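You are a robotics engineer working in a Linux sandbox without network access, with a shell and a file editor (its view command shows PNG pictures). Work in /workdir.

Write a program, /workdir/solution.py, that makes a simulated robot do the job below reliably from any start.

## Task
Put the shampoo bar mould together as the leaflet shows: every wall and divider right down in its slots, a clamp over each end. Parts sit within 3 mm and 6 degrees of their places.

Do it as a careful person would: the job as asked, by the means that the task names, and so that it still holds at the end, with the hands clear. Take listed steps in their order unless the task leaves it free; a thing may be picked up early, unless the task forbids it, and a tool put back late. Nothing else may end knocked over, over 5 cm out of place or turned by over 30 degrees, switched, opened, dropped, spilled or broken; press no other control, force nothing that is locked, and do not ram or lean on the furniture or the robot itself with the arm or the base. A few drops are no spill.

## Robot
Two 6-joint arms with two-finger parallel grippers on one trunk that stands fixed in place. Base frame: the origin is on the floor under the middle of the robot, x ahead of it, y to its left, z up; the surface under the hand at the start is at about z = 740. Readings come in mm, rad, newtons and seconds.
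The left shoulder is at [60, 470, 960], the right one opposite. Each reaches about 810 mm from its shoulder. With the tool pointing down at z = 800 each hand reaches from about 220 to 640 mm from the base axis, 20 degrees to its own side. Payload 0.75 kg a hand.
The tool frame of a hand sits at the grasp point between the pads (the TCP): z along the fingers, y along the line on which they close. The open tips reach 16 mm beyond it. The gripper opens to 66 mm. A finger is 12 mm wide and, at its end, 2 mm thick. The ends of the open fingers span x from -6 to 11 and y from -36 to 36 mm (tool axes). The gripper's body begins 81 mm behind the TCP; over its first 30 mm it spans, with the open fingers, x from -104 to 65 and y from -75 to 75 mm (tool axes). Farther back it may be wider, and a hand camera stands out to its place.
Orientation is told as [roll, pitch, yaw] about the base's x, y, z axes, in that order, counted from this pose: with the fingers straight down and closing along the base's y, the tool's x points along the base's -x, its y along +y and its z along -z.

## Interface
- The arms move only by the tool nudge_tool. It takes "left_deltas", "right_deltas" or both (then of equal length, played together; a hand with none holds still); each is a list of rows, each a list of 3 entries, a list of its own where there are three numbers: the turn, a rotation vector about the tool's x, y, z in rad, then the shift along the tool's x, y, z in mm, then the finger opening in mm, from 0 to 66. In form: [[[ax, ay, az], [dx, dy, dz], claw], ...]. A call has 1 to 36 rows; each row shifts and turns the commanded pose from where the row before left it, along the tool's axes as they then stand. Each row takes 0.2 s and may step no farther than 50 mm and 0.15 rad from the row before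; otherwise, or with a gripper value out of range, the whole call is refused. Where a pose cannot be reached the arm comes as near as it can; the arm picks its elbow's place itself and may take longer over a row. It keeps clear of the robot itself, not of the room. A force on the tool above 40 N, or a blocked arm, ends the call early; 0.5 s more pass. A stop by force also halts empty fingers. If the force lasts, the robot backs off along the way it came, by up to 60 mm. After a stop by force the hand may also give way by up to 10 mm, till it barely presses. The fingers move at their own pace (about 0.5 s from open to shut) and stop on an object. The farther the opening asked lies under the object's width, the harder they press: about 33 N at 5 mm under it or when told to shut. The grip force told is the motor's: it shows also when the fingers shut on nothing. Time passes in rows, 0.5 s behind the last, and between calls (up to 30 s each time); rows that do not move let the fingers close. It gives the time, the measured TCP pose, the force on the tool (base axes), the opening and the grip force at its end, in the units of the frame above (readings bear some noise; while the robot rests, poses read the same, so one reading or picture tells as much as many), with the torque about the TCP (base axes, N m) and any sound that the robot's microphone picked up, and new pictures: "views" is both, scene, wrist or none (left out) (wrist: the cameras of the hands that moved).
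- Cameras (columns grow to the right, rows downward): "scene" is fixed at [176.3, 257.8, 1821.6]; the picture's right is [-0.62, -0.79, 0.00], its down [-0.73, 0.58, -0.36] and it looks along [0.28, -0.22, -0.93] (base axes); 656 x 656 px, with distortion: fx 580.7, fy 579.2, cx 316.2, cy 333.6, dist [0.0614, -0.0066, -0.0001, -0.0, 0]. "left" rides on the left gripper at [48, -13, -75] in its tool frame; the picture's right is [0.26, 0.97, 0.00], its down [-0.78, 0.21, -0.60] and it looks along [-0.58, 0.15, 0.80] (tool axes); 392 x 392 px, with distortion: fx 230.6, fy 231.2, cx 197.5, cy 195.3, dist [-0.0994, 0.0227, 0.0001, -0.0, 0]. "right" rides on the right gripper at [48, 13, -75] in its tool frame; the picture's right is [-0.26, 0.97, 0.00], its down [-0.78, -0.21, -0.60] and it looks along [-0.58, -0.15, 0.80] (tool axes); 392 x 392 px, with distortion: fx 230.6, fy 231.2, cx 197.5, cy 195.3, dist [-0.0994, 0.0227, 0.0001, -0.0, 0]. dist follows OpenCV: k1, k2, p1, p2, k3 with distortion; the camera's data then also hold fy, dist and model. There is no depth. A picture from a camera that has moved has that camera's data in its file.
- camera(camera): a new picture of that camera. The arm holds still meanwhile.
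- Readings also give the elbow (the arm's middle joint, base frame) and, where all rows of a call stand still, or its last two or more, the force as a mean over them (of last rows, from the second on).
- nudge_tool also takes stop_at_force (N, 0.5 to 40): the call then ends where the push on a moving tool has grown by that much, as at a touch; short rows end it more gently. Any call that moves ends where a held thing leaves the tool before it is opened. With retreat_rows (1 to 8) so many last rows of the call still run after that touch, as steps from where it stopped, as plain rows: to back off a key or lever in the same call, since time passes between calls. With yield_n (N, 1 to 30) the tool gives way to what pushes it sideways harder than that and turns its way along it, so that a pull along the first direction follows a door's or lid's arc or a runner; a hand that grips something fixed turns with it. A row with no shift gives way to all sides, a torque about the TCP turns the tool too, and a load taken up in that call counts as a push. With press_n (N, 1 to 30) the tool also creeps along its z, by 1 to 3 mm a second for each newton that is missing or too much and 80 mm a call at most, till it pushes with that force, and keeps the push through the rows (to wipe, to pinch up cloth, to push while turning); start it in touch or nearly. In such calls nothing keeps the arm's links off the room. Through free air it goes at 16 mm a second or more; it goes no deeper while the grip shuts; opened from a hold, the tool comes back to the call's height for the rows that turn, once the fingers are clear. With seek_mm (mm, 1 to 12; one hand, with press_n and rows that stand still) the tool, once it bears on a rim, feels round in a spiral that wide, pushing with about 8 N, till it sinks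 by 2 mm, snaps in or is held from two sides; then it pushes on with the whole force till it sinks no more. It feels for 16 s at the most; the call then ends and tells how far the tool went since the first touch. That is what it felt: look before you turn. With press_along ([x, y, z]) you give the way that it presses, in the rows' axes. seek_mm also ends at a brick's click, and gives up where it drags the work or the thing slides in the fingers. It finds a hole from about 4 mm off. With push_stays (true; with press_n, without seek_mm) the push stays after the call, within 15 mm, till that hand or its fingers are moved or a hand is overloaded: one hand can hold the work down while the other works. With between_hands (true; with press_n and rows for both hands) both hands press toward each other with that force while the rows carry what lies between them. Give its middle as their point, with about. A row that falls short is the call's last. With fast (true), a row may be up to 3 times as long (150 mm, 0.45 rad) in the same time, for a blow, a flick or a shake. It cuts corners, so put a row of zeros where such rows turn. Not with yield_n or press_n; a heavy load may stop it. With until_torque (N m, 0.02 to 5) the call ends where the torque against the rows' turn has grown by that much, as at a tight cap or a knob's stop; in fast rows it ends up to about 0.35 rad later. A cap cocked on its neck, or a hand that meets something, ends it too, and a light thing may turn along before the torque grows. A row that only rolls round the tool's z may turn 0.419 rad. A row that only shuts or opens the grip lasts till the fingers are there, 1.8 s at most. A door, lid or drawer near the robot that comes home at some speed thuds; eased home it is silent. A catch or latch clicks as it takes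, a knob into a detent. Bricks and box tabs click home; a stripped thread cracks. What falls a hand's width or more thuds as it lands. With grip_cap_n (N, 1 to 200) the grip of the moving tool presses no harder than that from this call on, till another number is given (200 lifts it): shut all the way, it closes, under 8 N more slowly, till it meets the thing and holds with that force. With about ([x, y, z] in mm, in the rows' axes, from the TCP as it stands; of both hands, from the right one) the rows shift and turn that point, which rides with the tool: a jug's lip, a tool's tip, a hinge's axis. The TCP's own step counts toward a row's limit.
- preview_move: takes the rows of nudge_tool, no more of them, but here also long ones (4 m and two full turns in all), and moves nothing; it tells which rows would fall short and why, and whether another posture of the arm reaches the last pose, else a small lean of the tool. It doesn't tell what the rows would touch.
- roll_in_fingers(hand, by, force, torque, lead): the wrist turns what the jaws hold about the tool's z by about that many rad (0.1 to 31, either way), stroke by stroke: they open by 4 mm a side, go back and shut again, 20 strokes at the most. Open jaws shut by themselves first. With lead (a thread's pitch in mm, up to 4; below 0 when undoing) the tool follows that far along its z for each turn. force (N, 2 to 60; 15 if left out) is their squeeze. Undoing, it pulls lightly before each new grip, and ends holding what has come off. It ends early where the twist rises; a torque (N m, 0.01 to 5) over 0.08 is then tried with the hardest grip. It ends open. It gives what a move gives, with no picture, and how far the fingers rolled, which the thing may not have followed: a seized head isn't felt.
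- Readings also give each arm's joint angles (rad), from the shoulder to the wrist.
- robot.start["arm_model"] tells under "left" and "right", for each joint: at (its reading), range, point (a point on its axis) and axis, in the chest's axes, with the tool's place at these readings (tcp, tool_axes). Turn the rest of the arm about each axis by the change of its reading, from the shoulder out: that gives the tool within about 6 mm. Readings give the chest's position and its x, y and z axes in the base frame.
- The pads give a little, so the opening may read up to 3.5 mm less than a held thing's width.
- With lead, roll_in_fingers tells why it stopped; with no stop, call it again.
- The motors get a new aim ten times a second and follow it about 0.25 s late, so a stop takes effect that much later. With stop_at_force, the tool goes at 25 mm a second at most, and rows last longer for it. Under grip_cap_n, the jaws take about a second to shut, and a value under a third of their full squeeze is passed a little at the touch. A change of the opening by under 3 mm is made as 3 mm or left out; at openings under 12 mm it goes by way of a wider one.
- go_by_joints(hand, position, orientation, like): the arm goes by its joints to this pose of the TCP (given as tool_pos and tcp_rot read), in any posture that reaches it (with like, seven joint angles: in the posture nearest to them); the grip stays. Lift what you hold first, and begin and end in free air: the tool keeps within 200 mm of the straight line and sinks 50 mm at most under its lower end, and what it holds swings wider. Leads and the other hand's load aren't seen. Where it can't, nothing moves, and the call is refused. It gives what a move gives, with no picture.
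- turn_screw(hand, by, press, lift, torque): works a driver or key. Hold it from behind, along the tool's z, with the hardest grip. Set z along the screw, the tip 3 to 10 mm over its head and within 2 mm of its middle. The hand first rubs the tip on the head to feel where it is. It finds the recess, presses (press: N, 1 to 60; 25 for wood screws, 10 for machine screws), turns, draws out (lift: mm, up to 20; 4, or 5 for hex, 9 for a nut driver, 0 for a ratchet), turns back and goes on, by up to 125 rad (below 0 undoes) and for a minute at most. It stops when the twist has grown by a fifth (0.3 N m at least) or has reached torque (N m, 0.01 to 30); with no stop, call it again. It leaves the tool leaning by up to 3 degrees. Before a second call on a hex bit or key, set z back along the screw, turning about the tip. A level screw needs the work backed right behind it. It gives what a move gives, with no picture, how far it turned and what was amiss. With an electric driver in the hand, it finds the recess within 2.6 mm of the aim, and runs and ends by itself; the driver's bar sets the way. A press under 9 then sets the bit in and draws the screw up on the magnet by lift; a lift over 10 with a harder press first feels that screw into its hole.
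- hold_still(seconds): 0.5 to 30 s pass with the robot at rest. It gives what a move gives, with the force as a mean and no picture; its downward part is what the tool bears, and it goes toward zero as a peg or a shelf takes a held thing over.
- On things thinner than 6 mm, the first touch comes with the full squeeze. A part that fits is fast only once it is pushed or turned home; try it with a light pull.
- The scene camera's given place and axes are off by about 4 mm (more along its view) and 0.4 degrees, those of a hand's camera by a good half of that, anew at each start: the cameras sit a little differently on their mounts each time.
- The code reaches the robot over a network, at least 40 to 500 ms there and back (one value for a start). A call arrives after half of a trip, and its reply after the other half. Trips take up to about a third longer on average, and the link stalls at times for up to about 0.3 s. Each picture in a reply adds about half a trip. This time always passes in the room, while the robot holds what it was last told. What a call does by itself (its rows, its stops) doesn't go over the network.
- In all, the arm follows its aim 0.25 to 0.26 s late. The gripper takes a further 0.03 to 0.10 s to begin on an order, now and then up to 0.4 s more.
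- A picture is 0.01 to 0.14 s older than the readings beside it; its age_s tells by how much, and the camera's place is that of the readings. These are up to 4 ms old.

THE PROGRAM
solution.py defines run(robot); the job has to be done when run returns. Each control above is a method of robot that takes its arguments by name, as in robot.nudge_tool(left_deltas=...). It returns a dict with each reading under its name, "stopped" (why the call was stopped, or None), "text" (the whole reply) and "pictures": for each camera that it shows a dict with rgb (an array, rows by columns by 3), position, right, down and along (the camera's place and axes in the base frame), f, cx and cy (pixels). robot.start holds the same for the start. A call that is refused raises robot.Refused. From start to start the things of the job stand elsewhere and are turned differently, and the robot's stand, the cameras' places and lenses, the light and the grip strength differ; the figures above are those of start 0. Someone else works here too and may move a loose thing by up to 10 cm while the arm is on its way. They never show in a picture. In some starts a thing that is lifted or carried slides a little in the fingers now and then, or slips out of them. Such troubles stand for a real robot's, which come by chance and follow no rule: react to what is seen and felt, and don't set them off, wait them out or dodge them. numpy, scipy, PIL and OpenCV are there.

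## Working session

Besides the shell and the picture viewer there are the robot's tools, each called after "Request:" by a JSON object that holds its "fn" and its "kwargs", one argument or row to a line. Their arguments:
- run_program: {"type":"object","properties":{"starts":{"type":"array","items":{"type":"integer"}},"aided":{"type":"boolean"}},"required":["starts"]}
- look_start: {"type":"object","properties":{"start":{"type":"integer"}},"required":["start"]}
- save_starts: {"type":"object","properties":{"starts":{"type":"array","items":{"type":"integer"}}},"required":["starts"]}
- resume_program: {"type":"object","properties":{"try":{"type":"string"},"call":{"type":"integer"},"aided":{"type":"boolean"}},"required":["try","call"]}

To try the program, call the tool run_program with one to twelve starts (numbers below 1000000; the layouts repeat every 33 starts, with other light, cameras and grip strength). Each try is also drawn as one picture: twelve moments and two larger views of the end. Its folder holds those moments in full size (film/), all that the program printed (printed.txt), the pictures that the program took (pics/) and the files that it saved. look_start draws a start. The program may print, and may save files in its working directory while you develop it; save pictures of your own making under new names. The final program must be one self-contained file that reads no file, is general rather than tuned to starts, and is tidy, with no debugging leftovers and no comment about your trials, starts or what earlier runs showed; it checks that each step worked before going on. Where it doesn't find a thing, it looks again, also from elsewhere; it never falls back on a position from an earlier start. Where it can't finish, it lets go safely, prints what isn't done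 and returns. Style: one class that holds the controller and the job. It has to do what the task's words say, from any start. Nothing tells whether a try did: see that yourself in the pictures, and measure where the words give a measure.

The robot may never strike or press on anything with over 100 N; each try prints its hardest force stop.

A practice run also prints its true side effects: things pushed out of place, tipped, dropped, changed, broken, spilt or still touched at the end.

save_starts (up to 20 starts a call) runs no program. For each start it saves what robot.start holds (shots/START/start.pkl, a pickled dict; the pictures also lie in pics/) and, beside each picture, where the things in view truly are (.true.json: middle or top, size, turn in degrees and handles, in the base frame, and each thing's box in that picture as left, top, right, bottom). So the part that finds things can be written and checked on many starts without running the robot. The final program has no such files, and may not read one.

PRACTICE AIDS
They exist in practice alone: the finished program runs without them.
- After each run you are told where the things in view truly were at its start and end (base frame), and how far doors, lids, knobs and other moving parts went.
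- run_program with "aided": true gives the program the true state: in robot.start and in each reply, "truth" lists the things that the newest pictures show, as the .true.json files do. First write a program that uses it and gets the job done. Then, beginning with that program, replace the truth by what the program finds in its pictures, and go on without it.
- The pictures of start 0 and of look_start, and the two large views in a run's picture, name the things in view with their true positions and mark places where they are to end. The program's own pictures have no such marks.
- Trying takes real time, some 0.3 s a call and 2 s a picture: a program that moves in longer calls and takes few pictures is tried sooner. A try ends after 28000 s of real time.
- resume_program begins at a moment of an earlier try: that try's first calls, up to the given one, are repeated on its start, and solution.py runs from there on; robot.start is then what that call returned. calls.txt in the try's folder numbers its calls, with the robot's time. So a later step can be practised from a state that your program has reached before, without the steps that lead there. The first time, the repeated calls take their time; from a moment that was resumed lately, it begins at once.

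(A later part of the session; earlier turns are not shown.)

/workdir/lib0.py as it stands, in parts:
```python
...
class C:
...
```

```bash
cd /workdir; R=runs/004_start0; ls $R $R/pics; cat $R/printed.txt | cut -c1-260 | head -70; cat $R/calls.txt | cut -c1-200| head
```

```text
runs/004_start0:
calls.txt
film
film.png
log.pkl
pics
printed.txt
solution.py

runs/004_start0/pics:
000_left.json
000_left.png
000_right.json
000_right.png
000_scene.json
000_scene.png
009_left.json
009_left.png
010_left.json
010_left.png
011_left.json
011_left.png
012_left.json
012_left.png
014_left.json
014_left.png
015_left.json
015_left.png
017_left.json
017_left.png
019_left.json
019_left.png
020_left.json
020_left.png
021_left.json
021_left.png
023_left.json
023_left.png
024_left.json
024_left.png
025_left.json
025_left.png
027_right.json
027_right.png
028_right.json
028_right.png
029_right.json
029_right.png
031_right.json
031_right.png
031_scene.json
031_scene.png
[{'name': 'mould base', 'centre': [481.0, 50.0, 752.0], 'size': [270.0, 156.0, 24.0], 'yaw': -28.0, 'tilt': 0, 'foot_top_z': [740.0, 764.0]}, {'name': 'mould side', 'centre': [501.0, 375.0, 780.0], 'size': [240.0, 12.0, 62.0], 'yaw': -88.0, 'tilt': 0, 'foot_to
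0.8 left zero -> [317.8, 154.9, 1065.4] [0.012, 0.009, -0.002] F [-0.4, 0.8, -1.0] w 66.1 0.0 None
1.6 left zero -> [317.7, 155.0, 1065.4] [0.014, 0.009, -0.002] F [0.1, 1.2, -1.0] w 66.1 0.2 None
2.4 left zero -> [317.7, 155.0, 1065.4] [0.014, 0.009, -0.002] F [0.0, 0.1, 0.2] w 66.1 0.0 None
time_s: 2.4
left_tool_pos: [317.7, 155.0, 1065.4]
left_tcp_rot: [0.014, 0.009, -0.002]
left_contact_force: [0.0, 0.1, 0.2]
left_mean force: [0.06, 0.26, -0.59]
left_ft_torque: [-0.17, -0.04, -0.02]
left_width: 66.1
left_finger_force: 0.0
left_joint angles: [0.885, 0.175, 0.0, 1.33, -0.002, 1.653, 0.881]
left_elbow: [130.2, 384.0, 1244.9]
right_tool_pos: [309.5, -170.8, 1053.0]
right_tcp_rot: [-0.012, 0.01, 0.005]
right_contact_force: [-0.5, 0.0, -0.2]
right_mean force: [-0.72, -0.75, -0.16]
right_ft_torque: [-0.05, 0.0, -0.04]
right_width: 66.1
right_finger_force: 0.0
right_joint angles: [0.876, 0.112, 0.0, 1.456, 0.0, 1.59, 0.871]
right_elbow: [119.2, -398.9, 1250.9]
left joints allow a turn about the tool's z of: [3.84, -2.094]
chest position: [-0.1, 0.1, 960.1]
chest axes: [[1.0, 0.0, 0.0], [0.0, 1.0, 0.0], [0.0, 0.0, 1.0]]
3.8 left go [ 400.  200. 1000.] [0 0 0] -> [400.3, 199.8, 1005.8] [-0.007, -0.007, 0.003] F [1.4, -1.0, 3.1] w 66.1 0.0 None
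4.6 left zero -> [400.3, 200.0, 1005.5] [-0.007, -0.007, 0.003] F [0.3, -0.3, 3.8] w 66.1 0.0 None
5.4 left zero -> [400.2, 200.0, 1005.3] [-0.007, -0.007, 0.003] F [0.0, -0.5, 2.8] w 66.1 0.2 None
6.2 left zero -> [400.2, 200.0, 1005.1] [-0.007, -0.007, 0.003] F [0.1, 0.2, 4.0] w 66.1 0.1 None
8.2 left go [560. 120. 960.] [ 0.  -0.3  0. ] -> [558.9, 119.1, 959.8] [-0.003, -0.291, 0.002] F [-14.5, 11.5, -4.5] w 66.1 0.1 None
time_s: 8.2
left_tool_pos: [558.9, 119.1, 959.8]
left_tcp_rot: [-0.003, -0.291, 0.002]
left_contact_force: [-14.5, 11.5, -4.5]
left_ft_torque: [-0.2, -0.1, -0.01]
left_width: 66.1
left_finger_force: 0.1
left_joint angles: [0.67, 0.86, 0.0, 0.572, -0.178, 1.477, 0.667]
left_elbow: [269.0, 304.0, 1110.0]
right_tool_pos: [309.6, -170.7, 1052.9]
right_tcp_rot: [-0.012, 0.01, 0.005]
right_contact_force: [-0.8, 0.0, -0.4]
right_ft_torque: [-0.02, 0.02, -0.01]
right_width: 66.1
right_finger_force: 0.0
right_joint angles: [0.876, 0.112, 0.0, 1.456, 0.002, 1.59, 0.871]
right_elbow: [119.2, -398.9, 1250.9]
left joints allow a turn about the tool's z of: [3.665, -2.269]
chest position: [-0.1, 0.1, 960.1]
chest axes: [[1.0, 0.0, 0.0], [0.0, 1.0, 0.0], [0.0, 0.0, 1.0]]
9.5 left go [620. 120. 900.] [ 0.  -0.4  0. ] -> [606.7, 117.7, 915.9] [-0.014, -0.373, 0.007] F [-4.0, 3.4, 1.1] w 66.1 0.0 None
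10.3 left go [620.  30. 900.] [ 0.  -0.4  0. ] -> [606.2, 118.8, 907.3] [0.0, -0.365, 0.002] F [1.8, -1.4, 0.1] w 66.1 0.0 None
11.2 left go [620. -50. 900.] [ 0.  -0.4  0. ] -> [604.9, 116.9, 909.6] [-0.004, -0.368, 0.0] F [-3.5, 2.1, 0.2] w 66.1 0.1 None
13.1 left go [480.  50. 900.] [0 0 0] -> [465.6, 216.4, 907.1] [0.003, 0.03, 0.0] F [10.6, -6.2, -1.2] w 66.1 0.1 None
14.6 left go [480.  50. 820.] [ 0.    0.   -0.49] -> [464.6, 216.1, 841.3] [-0.016, 0.014, -0.485] F [1.1, -1.4, 4.0] w 66.1 0.1 None
16.0 left go [480.  50. 900.] [0 0 0] -> [461.0, 217.6, 903.2] [0.009, 0.05, -0.007] F [1.7, -1.3, -5.7] w 66.1 0.0 None
18.8 left go [480. 375. 900.] [0 0 0] -> [462.6, 538.4, 911.1] [-0.017, 0.03, 0.0] F [-7.1, -1.0, -2.8] w 66.1 0.1 None
19.9 left go [480. 375. 840.] [0 0 0] -> [465.2, 539.2, 857.1] [-0.014, 0.018, -0.002] F [1.0, -0.4, 3.8] w 66.1 0.1 None
21.1 left go [560. 375. 840.] [0 0 0] -> [540.0, 540.6, 850.8] [-0.016, 0.024, -0.003] F [-9.9, -1.3, -0.3] w 66.1 0.1 None
24.4 left go [560. 375. 840.] [0.   0.   1.57] -> [541.3, 539.5, 850.7] [0.03, 0.019, 1.567] F [-6.2, -1.3, 1.0] w 66.1 0.0 None
25.4 left go [500. 375. 840.] [0.   0.   1.57] -> [483.1, 537.4, 844.6] [0.044, 0.021, 1.569] F [11.4, 0.4, -2.0] w 66.1 0.0 None
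26.7 left go [435. 411. 830.] [0.   0.   1.26] -> [418.1, 573.6, 837.8] [0.031, 0.033, 1.267] F [9.1, 2.8, -3.7] w 66.1 0.0 None
29.7 left go [435. 411. 830.] [ 0.   0.  -0.3] -> [416.9, 573.6, 837.9] [-0.035, 0.028, -0.299] F [4.8, 1.3, -3.6] w 0.0 25.7 None
32.2 right go [ 480. -259.  900.] [0 0 0] -> [476.3, -260.0, 900.8] [-0.002, 0.014, -0.002] F [-9.9, -4.7, -0.2] w 66.1 0.0 None
33.9 right go [ 480. -187.  840.] [0 0 0] -> [477.2, -188.4, 841.2] [0.0, 0.012, 0.002] F [-10.0, -7.0, 1.7] w 66.1 0.1 None
35.5 right go [ 620. -187.  840.] [0 0 0] -> [589.2, -185.0, 842.7] [0.009, -0.002, -0.002] F [-5.8, -3.6, 0.8] w 66.1 0.0 None
37.9 right go [ 649. -187.  830.] [ 0.    0.   -1.57] -> [597.7, -192.2, 828.6] [0.019, -0.002, -0.874] F [8.6, 4.3, 2.7] w 65.7 0.1 None
1 0.8 s nudge_tool
2 1.6 s nudge_tool
3 2.4 s nudge_tool
4 3.8 s nudge_tool
5 4.6 s nudge_tool
6 5.4 s nudge_tool
7 6.2 s nudge_tool
8 8.2 s nudge_tool
9 9.5 s nudge_tool
10 10.3 s nudge_tool
```

View /workdir/runs/004_start0/film.png

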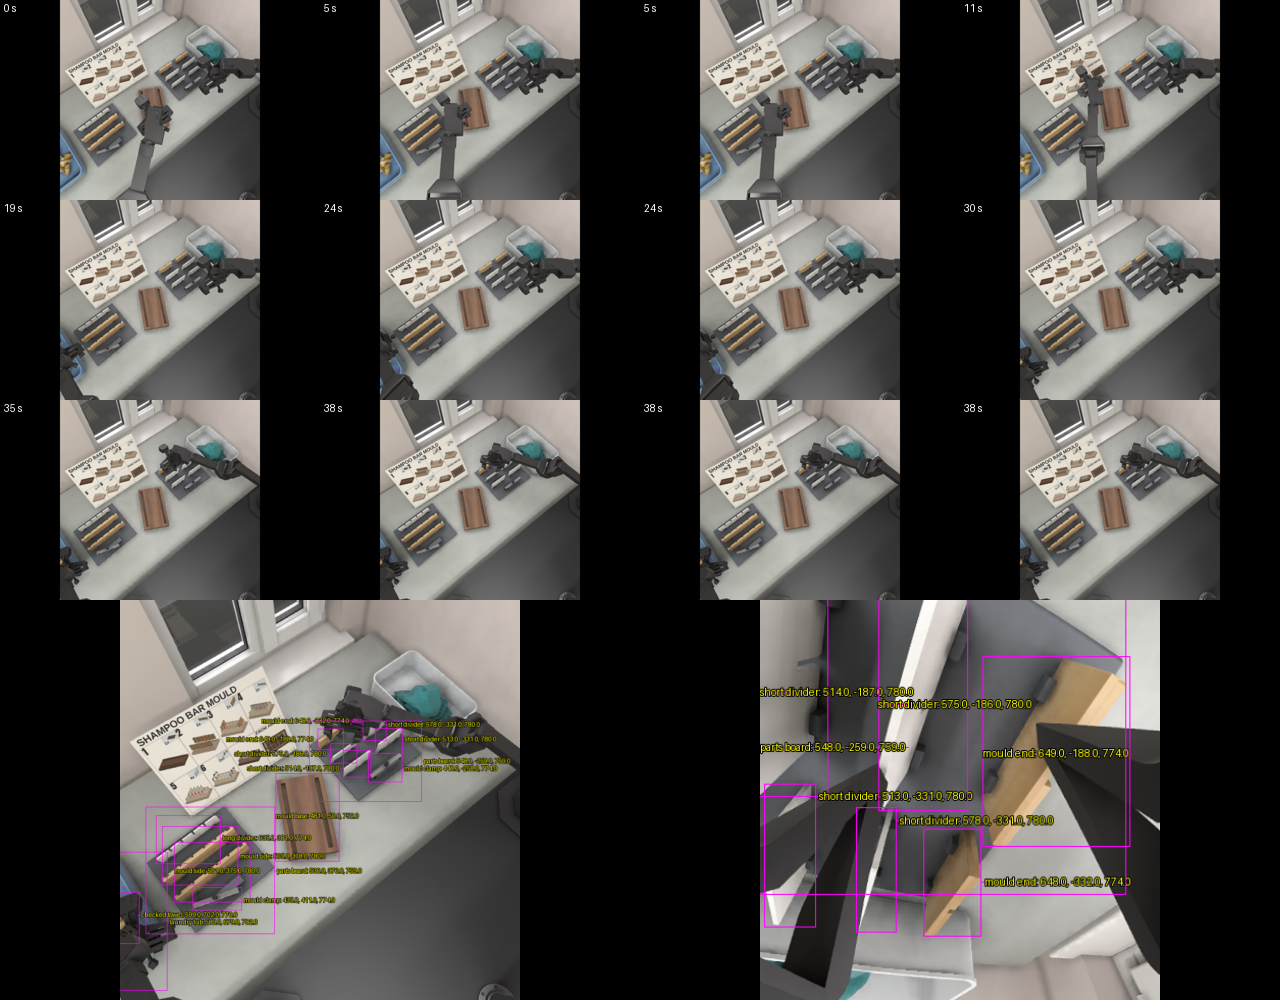

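```bash
cd /workdir; cat > mont.py <<'E'
import sys,cv2,numpy as np
# mont.py out scale cols files...   (suffix :r rotates by 180)
out,sc,cols=sys.argv[1],float(sys.argv[2]),int(sys.argv[3])
ims=[]
for f in sys.argv[4:]:
    r=f.endswith(':r'); f=f[:-2] if r else f
    im=cv2.imread(f)
    if r: im=im[::-1,::-1].copy()
    im=cv2.resize(im,(int(392*sc),int(392*sc*im.shape[0]/im.shape[1])),interpolation=cv2.INTER_CUBIC if 392*sc>im.shape[1] else cv2.INTER_AREA)
    cv2.putText(im,f.split('/')[-1][:-4],(4,14),0,0.5,(0,255,255),1)
    ims.append(im)
while len(ims)%cols: ims.append(np.zeros_like(ims[0]))
cv2.imwrite(out,np.vstack([np.hstack(ims[i:i+cols]) for i in range(0,len(ims),cols)]))
E
P=runs/004_start0/pics; python3 mont.py v/a.png 1.8 2 $P/009_left.png:r $P/010_left.png:r $P/028_right.png:r $P/029_right.png:r; python3 mont.py v/b.png 1.5 2 $P/024_left.png $P/025_left.png
```

```text
(no output)
```

View /workdir/v/a.png

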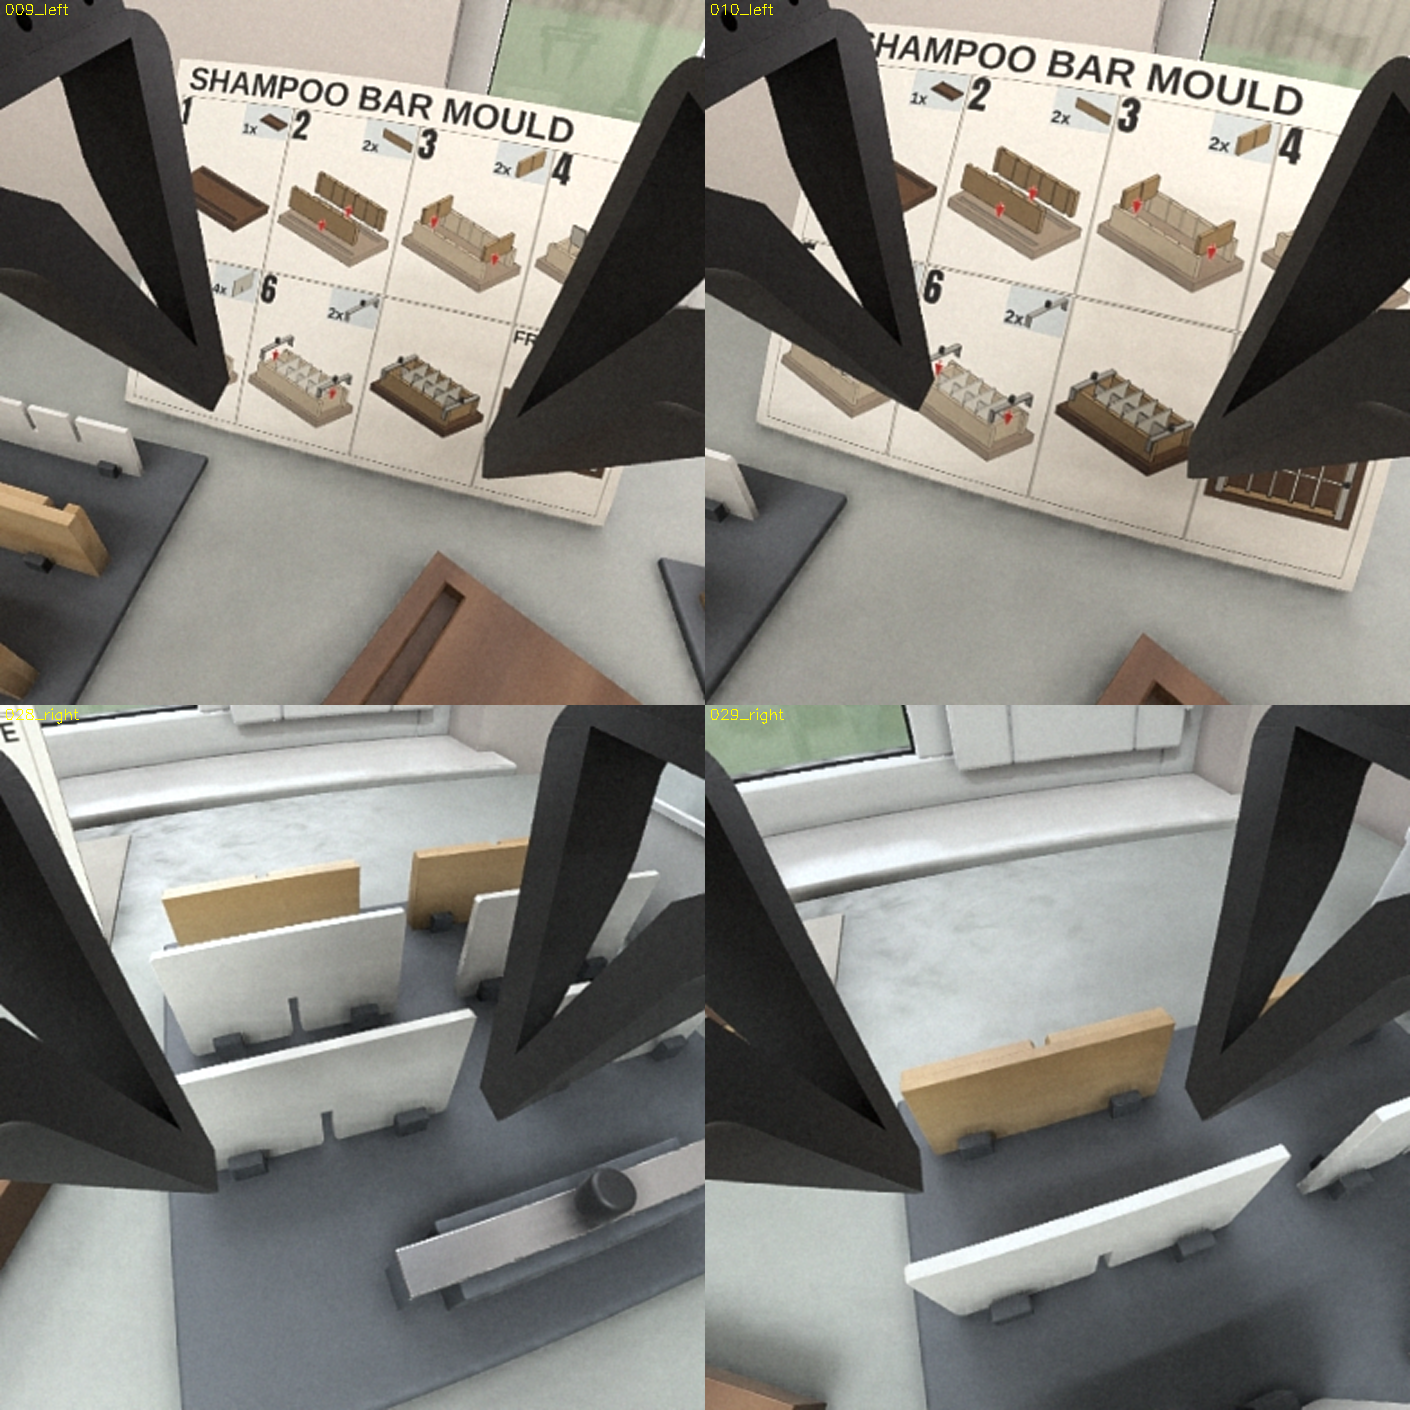

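View /workdir/v/b.png

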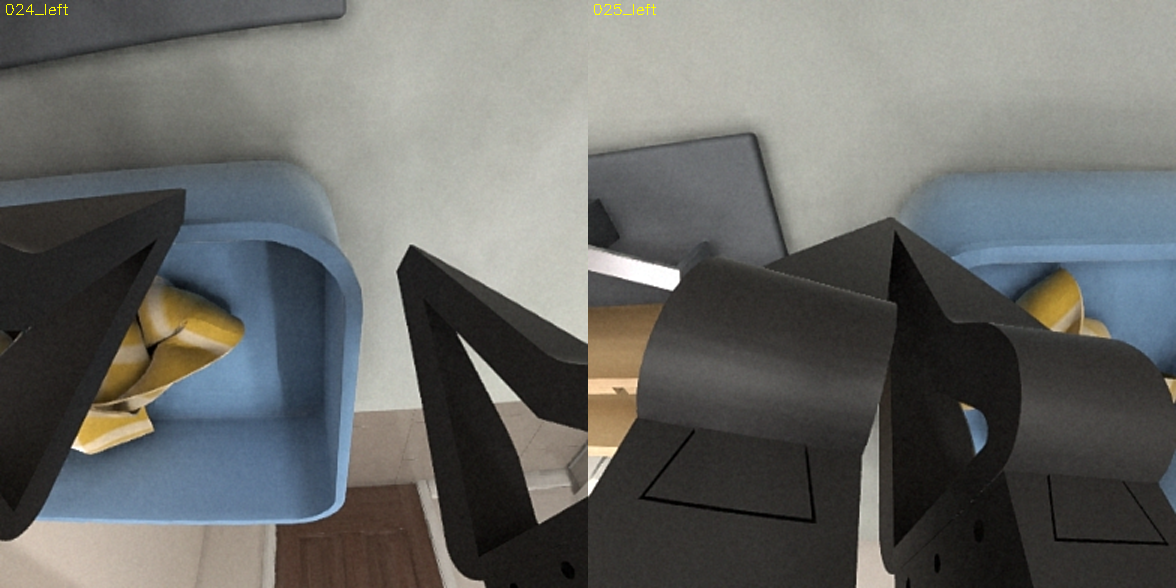

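```bash
cd /workdir; cat > kin.py <<'E'
import numpy as np
from scipy.spatial.transform import Rotation as Rot
R0=np.diag([-1.,1,-1])
def rv2R(v): return Rot.from_rotvec(v).as_matrix()
def R2rv(R): return Rot.from_matrix(R).as_rotvec()
def rpy2R(r): return Rot.from_euler('xyz',r).as_matrix()@R0
def R2rpy(R): return Rot.from_matrix(R@R0).as_euler('xyz')
J=[0,1,3,4,5,6]
class Arm:
    def __init__(s,start,h):
        m=start['arm_model'][h]; c=np.array(start['chest position'])
        s.q0=np.array(m['at'])[J]; s.pt=np.array(m['point'])[J]+c; s.ax=np.array(m['axis'])[J]
        s.ax/=np.linalg.norm(s.ax,axis=1)[:,None]
        s.lim=np.array(m['range'])[J]; s.p0=np.array(m['tcp'])+c
        s.R0=Rot.from_matrix(np.array(m['tool_axes']).T).as_matrix()
    def fk(s,q,jac=False):
        R=np.eye(3);t=np.zeros(3);A=[];P=[]
        for i in range(6):
            A.append(R@s.ax[i]);P.append(R@s.pt[i]+t)
            Ri=rv2R(s.ax[i]*(q[i]-s.q0[i])); t=t+R@(s.pt[i]-Ri@s.pt[i]); R=R@Ri
        p=R@s.p0+t; R=R@s.R0
        if not jac: return p,R
        A=np.array(A);P=np.array(P)
        return p,R,np.vstack([np.cross(A,p-P).T,A.T])
    def ik(s,p,R,q):
        q=np.array(q,float)
        for i in range(60):
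            pp,RR,Jm=s.fk(q,True)
            e=np.r_[p-pp,200*R2rv(R@RR.T)]; Jm[3:]*=200
            if np.abs(e).max()<1e-3: break
            d=np.linalg.solve(Jm.T@Jm+4*np.eye(6),Jm.T@e)
            q=np.clip(q+d*min(1,0.3/np.abs(d).max()),s.lim[:,0],s.lim[:,1])
        return q,np.linalg.norm(e)
E
python3 - <<'E'
from kin import *
import pickle
np.set_printoptions(precision=4,suppress=True,linewidth=150)
st=pickle.load(open('shots/0/start.pkl','rb'));log=pickle.load(open('runs/004_start0/log.pkl','rb'))
print([k for k in log[-1]])
for h in['left','right']:
    a=Arm(st,h)
    for l in log[3::2] if h=='left' else log[-4:]:
        q=np.array(l[h+'_joint angles'])[J]
        p,R=a.fk(q); print(h,q,p-l[h+'_tool_pos'],R2rv(R@rpy2R(l[h+'_tcp_rot']).T))
    for q in ([0,0,0,0,0,0],[0,1,0.035,0,0,0]):
        print(a.fk(np.array(q,float),True))
E
```

```text
['stopped', 'text', 'time_s', 'left_tool_pos', 'left_tcp_rot', 'left_contact_force', 'left_ft_torque', 'left_width', 'left_finger_force', 'left_joint angles', 'left_elbow', 'right_tool_pos', 'right_tcp_rot', 'right_contact_force', 'right_ft_torque', 'right_width', 'right_finger_force', 'right_joint angles', 'right_elbow', 'right hand out of reach, approached as far as the arm can', "right joints allow a turn about the tool's z of", 'chest position', 'chest axes', 'truth', 'pictures']
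left [0.67  0.257 1.412 0.002 1.463 0.674] [-0.17    0.2503  0.193 ] [-0.0006  0.      0.0022]
left [0.67  0.258 1.414 0.002 1.461 0.674] [-0.0812  0.0593 -0.3382] [0.0001 0.0008 0.0022]
left [ 0.67   0.86   0.572 -0.178  1.477  0.667] [0.2089 0.4131 1.1659] [-0.0013 -0.0023  0.0002]
left [ 0.637  1.136  0.227 -0.213  1.484  0.625] [-0.4828 -0.2354  0.3112] [-0.0013  0.0014 -0.0003]
left [0.553 0.503 1.363 0.012 1.304 0.55 ] [0.0121 0.5502 0.2403] [ 0.0021 -0.0005  0.0013]
left [0.553 0.506 1.372 0.019 1.311 0.539] [0.3665 0.3769 0.2738] [-0.0002 -0.0007 -0.0005]
left [-0.175  0.365  1.777  0.012  1.019 -0.183] [0.0251 0.4015 0.1547] [ 0.0005 -0.0015  0.0012]
left [-0.15   0.602  1.391  0.017  1.182  1.41 ] [-0.4081  0.2106  0.4403] [-0.0008  0.0006  0.0009]
left [-0.286  0.312  1.943  0.014  0.93   0.97 ] [-0.0827 -0.4797  0.4454] [-0.0001 -0.0013 -0.0009]
left [-0.29   0.309  1.948  0.016  0.927 -0.602] [-0.0751 -0.1072  0.0267] [ 0.0004 -0.0009  0.0003]
left [-0.29   0.307  1.948  0.016  0.927 -0.602] [-0.1422 -0.2377  0.4701] [-0.0003 -0.0003  0.0004]
(array([ 119.4139,  470.0306, 1759.7911]), array([[ 1.    ,  0.0009, -0.0007],
       [-0.0009,  1.    , -0.    ],
       [ 0.0007,  0.    ,  1.    ]]), array([[ -0.0694, 799.6911, 499.6512,  -0.1068, 199.7225,  -0.0765],
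       [-59.5139,   0.0044,   0.0027,   0.1374,  -0.0023,   0.1019],
       [ -0.    , -59.5139,   0.0495,   0.    ,   0.0837,   0.    ],
       [  0.    ,  -0.    ,  -0.    ,  -0.0001,   0.    ,  -0.0001],
       [  0.    ,   1.    ,   1.    ,  -0.0001,   1.    ,  -0.    ],
       [ -1.    ,   0.    ,   0.    ,  -1.    ,  -0.    ,  -1.    ]]))
(array([ 774.1631,  470.0341, 1327.2188]), array([[ 0.5112,  0.0005,  0.8595],
       [-0.0009,  1.    , -0.    ],
       [-0.8595, -0.0008,  0.5112]]), array([[  -0.0659,  367.1188,  255.1275,   -0.0545,  102.0355,   -0.0391],
       [-714.2631,    0.002 ,    0.0014,    0.1374,   -0.0028,    0.1019],
       [  -0.    , -714.2631, -429.606 ,    0.0918, -171.6911,    0.0658],
       [   0.    ,   -0.    ,   -0.    ,   -0.8599,   -0.    ,   -0.8599],
       [   0.    ,    1.    ,    1.    ,   -0.0001,    1.    ,   -0.    ],
       [  -1.    ,    0.    ,    0.    ,   -0.5104,   -0.    ,   -0.5105]]))
right [0.466 0.463 1.456 0.005 1.239 0.464] [-0.4757  0.3001 -1.0087] [-0.0013  0.0021  0.0015]
right [0.592 0.656 1.326 0.007 1.168 0.585] [-0.1602  0.499   0.61  ] [ 0.0005 -0.0021  0.0014]
right [0.492 1.218 0.239 0.007 1.681 0.494] [-0.2918  0.1536 -0.5333] [-0.0013  0.0015 -0.0001]
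right [0.476 1.225 0.271 0.003 1.628 1.349] [-0.1736  0.017  -0.173 ] [-0.0007  0.0012  0.0003]
(array([ 119.5275, -469.882 , 1759.8588]), array([[ 1.    , -0.0008, -0.0006],
       [ 0.0008,  1.    , -0.    ],
       [ 0.0006,  0.    ,  1.    ]]), array([[ -0.018 , 799.7588, 499.7655,  -0.0033, 199.7221,  -0.0447],
       [ 59.6275,  -0.0161,  -0.01  ,   0.0097,  -0.018 ,  -0.0693],
       [  0.    , -59.6275,  -0.0629,   0.    ,  -0.0168,   0.    ],
       [  0.    ,   0.    ,   0.    ,   0.0002,   0.0001,   0.0001],
       [  0.    ,   1.    ,   1.    ,  -0.    ,   1.    ,  -0.    ],
       [  1.    ,   0.    ,  -0.    ,   1.    ,   0.    ,   1.    ]]))
(array([ 774.2802, -469.8952, 1327.1544]), array([[ 0.5111, -0.0003,  0.8595],
       [ 0.0008,  1.    , -0.0001],
       [-0.8595,  0.0007,  0.5111]]), array([[  -0.0048,  367.0544,  255.0892,   -0.0017,  101.9489,   -0.0228],
       [ 714.3802,   -0.0074,   -0.0051,    0.0097,   -0.016 ,   -0.0693],
       [   0.    , -714.3802, -429.7616,    0.0028, -171.7421,    0.0385],
       [   0.    ,    0.    ,    0.    ,    0.86  ,    0.0001,    0.8599],
       [   0.    ,    1.    ,    1.    ,   -0.    ,    1.    ,   -0.    ],
       [   1.    ,    0.    ,    0.    ,    0.5104,   -0.0001,    0.5104]]))
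```

```bash
cd /workdir; cat lib0.py > solution.py; cat >> solution.py <<'E'
def run(robot):
    c=C(robot)
    rng=np.random.default_rng(0)
    rec=[]
    def go(h,p,rpy=(0,0,0),**k):
        c.go(h,p,rpy,**k); rec.append((h,c.cmd[h],c.last))
    print(robot.preview_move(left_deltas=[[[0,0,0],[0,0,10],66]]))
    # close-ups, left
    go('left',[470,180,900],[0,0,0],views='wrist')
    go('left',[470,90,850],[-0.3,-0.1,-0.5],views='wrist')
    go('left',[440,60,800],[-0.3,-0.2,-0.5],views='wrist')
    go('left',[440,60,900],[-0.3,-0.2,-0.5])
    go('left',[470,375,900],[0,0,0],views='wrist')
    go('left',[560,375,850],[0,0,0],views='wrist')
    go('left',[620,400,850],[0,0,0],views='wrist')
    go('left',[565,400,850],[0,0,1.57],views='wrist')
    go('left',[565,450,840],[0,0,1.57],views='wrist')
    go('left',[565,300,840],[0,0,1.57],views='wrist')
    go('left',[500,375,850],[0,0,2.6],views='wrist')
    go('left',[500,300,840],[0,0,2.9],views='wrist')
    go('left',[500,450,840],[0,0,2.9],views='wrist')
    go('left',[435,411,830],[0,0,1.26],views='wrist')
    go('left',[435,411,820],[0,-0.4,-0.3],views='wrist')
    go('left',[400,411,790],[0,-0.7,-0.3],views='wrist')
    go('left',[400,300,900],[0,0,0])
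    go('right',[480,-259,900],[0,0,0],views='wrist')
    go('right',[448,-259,830],[0,0,1.57],views='wrist')
    go('right',[580,-330,850],[0,0,1.57],views='wrist')
    go('right',[640,-330,850],[0,-0.2,0],views='wrist')
    go('right',[620,-330,850],[0,0,-1.57],views='wrist')
    go('right',[450,-200,900],[0,0,0])
    for h,p0 in(('left',np.array([430,60,880.])),):
        rpy=[-0.2,-0.2,-0.8]
        go(h,p0,rpy)
        for ax in range(3):
            for d in list(range(0,13,2))+list(range(10,-13,-2))+list(range(-10,1,2)):
                p=p0.copy();p[ax]+=d; go(h,p,rpy)
        for i in range(30):
            go(h,p0+rng.normal(0,8,3),np.array(rpy)+rng.normal(0,0.03,3))
    pickle.dump(rec,open('rec.pkl','wb'))
E
```

```text
(no output)
```

Request:
{"fn": "run_program", "kwargs": {
  "starts": [0],
  "aided": true
}}

```text
start 0: the program ran to its end; ended at 139 s after 130 calls; force stops 0; side effects: none; picture: runs/005_start0/film.png
truly, at the start (base frame, mm): mould base middle [481.0, 50.0, 752.0], turned -28.0 degrees; mould side middle [501.0, 375.0, 780.0], turned -88.0 degrees; mould end middle [649.0, -188.0, 774.0], turned -90.0 degrees; mould clamp middle [448.0, -258.0, 774.0], turned -90.0 degrees; mould side middle [565.0, 378.0, 780.0], turned -88.0 degrees; mould end middle [648.0, -332.0, 774.0], turned -90.0 degrees; mould clamp middle [435.0, 411.0, 774.0], turned 72.0 degrees; long divider middle [635.0, 381.0, 774.0], turned -88.0 degrees; short divider middle [514.0, -187.0, 780.0], turned -90.0 degrees; short divider middle [513.0, -331.0, 780.0], turned -90.0 degrees; short divider middle [579.0, -187.0, 780.0], turned -90.0 degrees; short divider middle [578.0, -331.0, 780.0], turned -90.0 degrees; parts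 board middle [548.0, -259.0, 759.0], turned -90.0 degrees; parts board middle [536.0, 376.0, 759.0], turned -88.0 degrees
truly, at the end (base frame, mm): mould base middle [481.0, 50.0, 752.0], turned -28.0 degrees; mould side middle [501.0, 375.0, 780.0], turned -88.0 degrees; mould end middle [649.0, -188.0, 774.0], turned -90.0 degrees; mould clamp middle [448.0, -258.0, 774.0], turned -90.0 degrees; mould side middle [565.0, 378.0, 780.0], turned -88.0 degrees; mould end middle [648.0, -332.0, 774.0], turned -90.0 degrees; mould clamp middle [435.0, 411.0, 774.0], turned 72.0 degrees; long divider middle [635.0, 381.0, 774.0], turned -88.0 degrees; short divider middle [514.0, -187.0, 780.0], turned -90.0 degrees; short divider middle [513.0, -331.0, 780.0], turned -90.0 degrees; short divider middle [579.0, -187.0, 780.0], turned -90.0 degrees; short divider middle [578.0, -331.0, 780.0], turned -90.0 degrees; parts board middle [548.0, -259.0, 759.0], turned -90.0 degrees; parts board middle [536.0, 376.0, 759.0], turned -88.0 degrees; teal t-shirt middle [556.0, -518.0, 776.0], its own corners (two of the hem, then the upper outer ends) [[570.0, -600.0, 746.0], [552.0, -531.0, 745.0], [660.0, -471.0, 745.0], [481.0, -575.0, 745.0]], the middle of its top edge [581.0, -440.0, 750.0], 19% lying open; laundry tub middle [565.0, -526.0, 782.0], turned -90.0 degrees
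-0.208, -0.885] F [9.2, -7.6, -3.4] w 66.1 0.1 None
127.3 left go [427.70089834  72.59526623 876.53771322] [-0.222 -0.193 -0.769] -> [398.5, 117.9, 882.6] [-0.225, -0.195, -0.901] F [-8.3, 5.6, -0.7] w 66.1 0.0 None
128.1 left go [431.28807661  55.31576941 869.27024229] [-0.242 -0.185 -0.77 ] -> [399.6, 101.0, 876.0] [-0.241, -0.19, -0.907] F [-9.2, 6.9, -0.2] w 66.1 0.1 None
128.9 left go [428.68564326  51.40508113 886.98433722] [-0.238 -0.221 -0.781] -> [397.3, 97.4, 882.1] [-0.241, -0.203, -0.914] F [7.7, -7.8, -2.0] w 66.1 0.0 None
129.7 left go [411.99887061  63.09095678 875.34687331] [-0.197 -0.202 -0.794] -> [382.1, 109.2, 872.7] [-0.206, -0.19, -0.923] F [9.8, -8.4, -2.8] w 66.1 0.0 None
130.5 left go [435.55337549  53.93304199 891.36785618] [-0.178 -0.175 -0.765] -> [402.3, 97.2, 897.7] [-0.185, -0.18, -0.9] F [-7.7, 7.0, -0.6] w 66.1 0.2 None
131.3 left go [436.30070577  66.75262944 880.60474889] [-0.243 -0.204 -0.823] -> [409.0, 109.4, 889.1] [-0.243, -0.213, -0.955] F [3.2, -1.8, 2.3] w 66.1 0.1 None
132.1 left go [418.61806585  62.06762233 875.45160437] [-0.231 -0.231 -0.792] -> [389.0, 107.3, 871.9] [-0.238, -0.217, -0.936] F [9.6, -8.8, -3.2] w 66.1 0.0 None
132.9 left go [432.86937559  70.57965976 879.88868265] [-0.169 -0.158 -0.765] -> [403.3, 114.2, 886.9] [-0.175, -0.169, -0.895] F [-8.3, 6.3, -0.3] w 66.1 0.1 None
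133.7 left go [411.07756875  69.82946975 882.71696007] [-0.187 -0.189 -0.789] -> [383.5, 116.4, 879.7] [-0.194, -0.171, -0.918] F [8.9, -7.8, -2.5] w 66.1 0.1 None
134.7 left go [432.55531376  57.12869353 864.78691761] [-0.203 -0.224 -0.768] -> [398.8, 101.9, 871.0] [-0.204, -0.216, -0.902] F [-7.0, 6.3, 1.0] w 66.1 0.0 None
135.6 left go [427.68986795  60.66780285 873.20315236] [-0.215 -0.2   -0.845] -> [395.2, 104.1, 877.1] [-0.215, -0.199, -0.977] F [-6.0, 5.4, -1.0] w 66.1 0.0 None
136.4 left go [432.40548091  59.15142197 870.51424156] [-0.272 -0.185 -0.809] -> [401.0, 102.9, 876.9] [-0.27, -0.188, -0.944] F [-8.4, 7.0, 0.3] w 66.1 0.0 None
137.2 left go [425.75993269  58.11076296 894.53180753] [-0.201 -0.197 -0.845] -> [395.3, 100.5, 890.6] [-0.214, -0.194, -0.976] F [9.0, -8.7, -3.2] w 66.1 0.0 None
138.1 left go [443.17871253  67.33990387 888.53547894] [-0.199 -0.173 -0.789] -> [411.9, 108.9, 895.4] [-0.206, -0.178, -0.923] F [-8.8, 7.4, -0.7] w 66.1 0.0 None
138.9 left go [434.90551262  58.78245633 868.20889642] [-0.169 -0.258 -0.807] -> [404.1, 101.8, 866.8] [-0.18, -0.243, -0.937] F [8.8, -7.8, -2.9] w 66.1 0.1 None
```

```bash
cd /workdir; R=runs/005_start0; head -27 $R/printed.txt | cut -c1-330; ls $R/pics | grep png | tr '\n' ' '
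```

```text
{'stopped': None, 'text': 'every row is in reach', 'every row is in reach': '', 'truth': [{'name': 'mould base', 'centre': [481.0, 50.0, 752.0], 'size': [270.0, 156.0, 24.0], 'yaw': -28.0, 'tilt': 0, 'foot_top_z': [740.0, 764.0]}, {'name': 'mould side', 'centre': [501.0, 375.0, 780.0], 'size': [240.0, 12.0, 62.0], 'yaw': -88.0, 
2.4 left go [470. 180. 900.] [0 0 0] -> [469.0, 178.7, 902.6] [0.0, 0.004, 0.002] F [-2.9, 1.3, 0.8] w 66.1 0.0 None
4.0 left go [470.  90. 850.] [-0.3 -0.1 -0.5] -> [469.2, 91.9, 851.5] [-0.3, -0.094, -0.497] F [-10.2, 7.6, 1.8] w 66.1 0.1 None
5.3 left go [440.  60. 800.] [-0.3 -0.2 -0.5] -> [443.0, 57.7, 806.7] [-0.304, -0.202, -0.499] F [1.0, -1.5, 3.4] w 66.1 0.1 None
6.7 left go [440.  60. 900.] [-0.3 -0.2 -0.5] -> [438.2, 61.2, 884.4] [-0.297, -0.169, -0.504] F [1.2, -1.6, -5.8] w 66.1 0.1 None
9.5 left go [470. 375. 900.] [0 0 0] -> [470.9, 371.7, 893.5] [-0.011, 0.017, -0.002] F [11.5, -2.8, -4.0] w 66.1 0.0 None
11.0 left go [560. 375. 850.] [0 0 0] -> [558.4, 370.4, 850.0] [-0.01, 0.005, 0.003] F [-11.3, 1.8, 0.1] w 66.1 0.0 None
12.2 left go [620. 400. 850.] [0 0 0] -> [619.3, 395.2, 849.3] [-0.012, 0.007, 0.003] F [-16.6, 1.9, -0.1] w 66.1 0.0 None
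15.5 left go [565. 400. 850.] [0.   0.   1.57] -> [564.4, 398.1, 837.6] [0.026, 0.011, 1.564] F [15.3, -1.7, -3.1] w 66.1 0.1 None
16.5 left go [565. 450. 840.] [0.   0.   1.57] -> [564.2, 447.1, 828.7] [0.026, 0.014, 1.573] F [13.9, -0.8, -3.1] w 66.1 0.1 None
18.3 left go [565. 300. 840.] [0.   0.   1.57] -> [563.7, 296.8, 840.5] [0.005, 0.013, 1.56] F [-13.5, 4.7, 0.2] w 66.1 0.0 None
20.5 left go [500. 375. 850.] [0.  0.  2.6] -> [498.4, 371.1, 841.2] [0.016, -0.016, 2.59] F [12.0, -3.7, -2.7] w 66.1 0.1 None
21.8 left go [500. 300. 840.] [0.  0.  2.9] -> [498.9, 330.9, 844.3] [0.016, -0.004, 2.764] F [-5.7, 1.9, 2.5] w 66.1 0.1 None
23.5 left go [500. 450. 840.] [0.  0.  2.9] -> [518.2, 477.2, 841.6] [0.017, 0.0, 2.77] F [-7.7, 0.2, 0.8] w 66.1 0.1 None
26.8 left go [435. 411. 830.] [0.   0.   1.26] -> [449.5, 448.8, 826.8] [0.011, 0.028, 1.138] F [10.0, -0.1, -3.8] w 66.1 0.1 None
30.0 left go [435. 411. 820.] [ 0.  -0.4 -0.3] -> [451.3, 446.2, 819.6] [-0.024, -0.398, -0.43] F [7.3, 0.5, -2.0] w 66.1 0.1 None
31.4 left go [400. 411. 790.] [ 0.  -0.7 -0.3] -> [419.5, 450.7, 795.6] [-0.014, -0.703, -0.435] F [1.6, 0.1, 3.9] w 66.1 0.0 None
33.7 left go [400. 300. 900.] [0 0 0] -> [400.3, 345.6, 903.7] [-0.019, -0.005, -0.131] F [-7.8, 3.2, -0.6] w 66.1 0.2 None
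36.1 right go [ 480. -259.  900.] [0 0 0] -> [475.8, -260.2, 899.1] [0.0, 0.012, -0.003] F [-10.1, -5.8, -0.4] w 66.1 0.1 None
39.4 right go [ 448. -259.  830.] [0.   0.   1.57] -> [450.4, -257.6, 834.2] [-0.001, -0.007, 1.566] F [-1.2, -0.1, 2.8] w 66.1 0.0 None
41.2 right go [ 580. -330.  850.] [0.   0.   1.57] -> [576.9, -328.5, 848.4] [0.008, -0.003, 1.565] F [-13.7, -3.9, -0.1] w 66.1 0.0 None
44.5 right go [ 640. -330.  850.] [ 0.  -0.2  0. ] -> [637.3, -330.5, 848.2] [0.007, -0.185, 0.002] F [-17.0, -3.6, 1.3] w 66.1 0.1 None
47.7 right go [ 620. -330.  850.] [ 0.    0.   -1.57] -> [619.4, -326.9, 848.5] [-0.004, 0.007, -1.562] F [4.7, 1.9, 1.4] w 66.1 0.0 None
51.0 right go [ 450. -200.  900.] [0 0 0] -> [450.1, -199.3, 890.9] [-0.007, 0.017, -0.005] F [12.4, 8.2, -1.8] w 66.1 0.1 None
53.5 left go [430.  60. 880.] [-0.2 -0.2 -0.8] -> [398.1, 104.4, 885.3] [-0.199, -0.204, -0.929] F [-7.5, 6.4, 0.5] w 66.1 0.1 None
54.2 left go [430.  60. 880.] [-0.2 -0.2 -0.8] -> [398.5, 104.0, 885.3] [-0.199, -0.204, -0.929] F [-8.3, 7.6, 0.6] w 66.1 0.1 None
55.1 left go [432.  60. 880.] [-0.2 -0.2 -0.8] -> [399.3, 103.1, 886.0] [-0.201, -0.204, -0.932] F [-8.0, 5.8, 0.3] w 66.1 0.0 None
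000_left.png 000_right.png 000_scene.png 002_left.png 003_left.png 004_left.png 007_left.png 008_left.png 010_left.png 011_left.png 012_left.png 014_left.png 015_left.png 016_left.png 018_left.png 019_left.png 020_left.png 022_left.png 024_right.png 026_right.png 027_right.png 029_right.png 030_right.png 
```

```bash
cd /workdir; P=runs/005_start0/pics; python3 mont.py v/a.png 1.25 3 $P/002_left.png $P/003_left.png $P/004_left.png $P/008_left.png $P/010_left.png $P/011_left.png $P/012_left.png $P/014_left.png $P/015_left.png;  python3 mont.py v/b.png 1.25 3 $P/016_left.png $P/018_left.png $P/019_left.png $P/020_left.png $P/022_left.png $P/026_right.png $P/027_right.png $P/029_right.png $P/030_right.png
```

```text
(no output)
```

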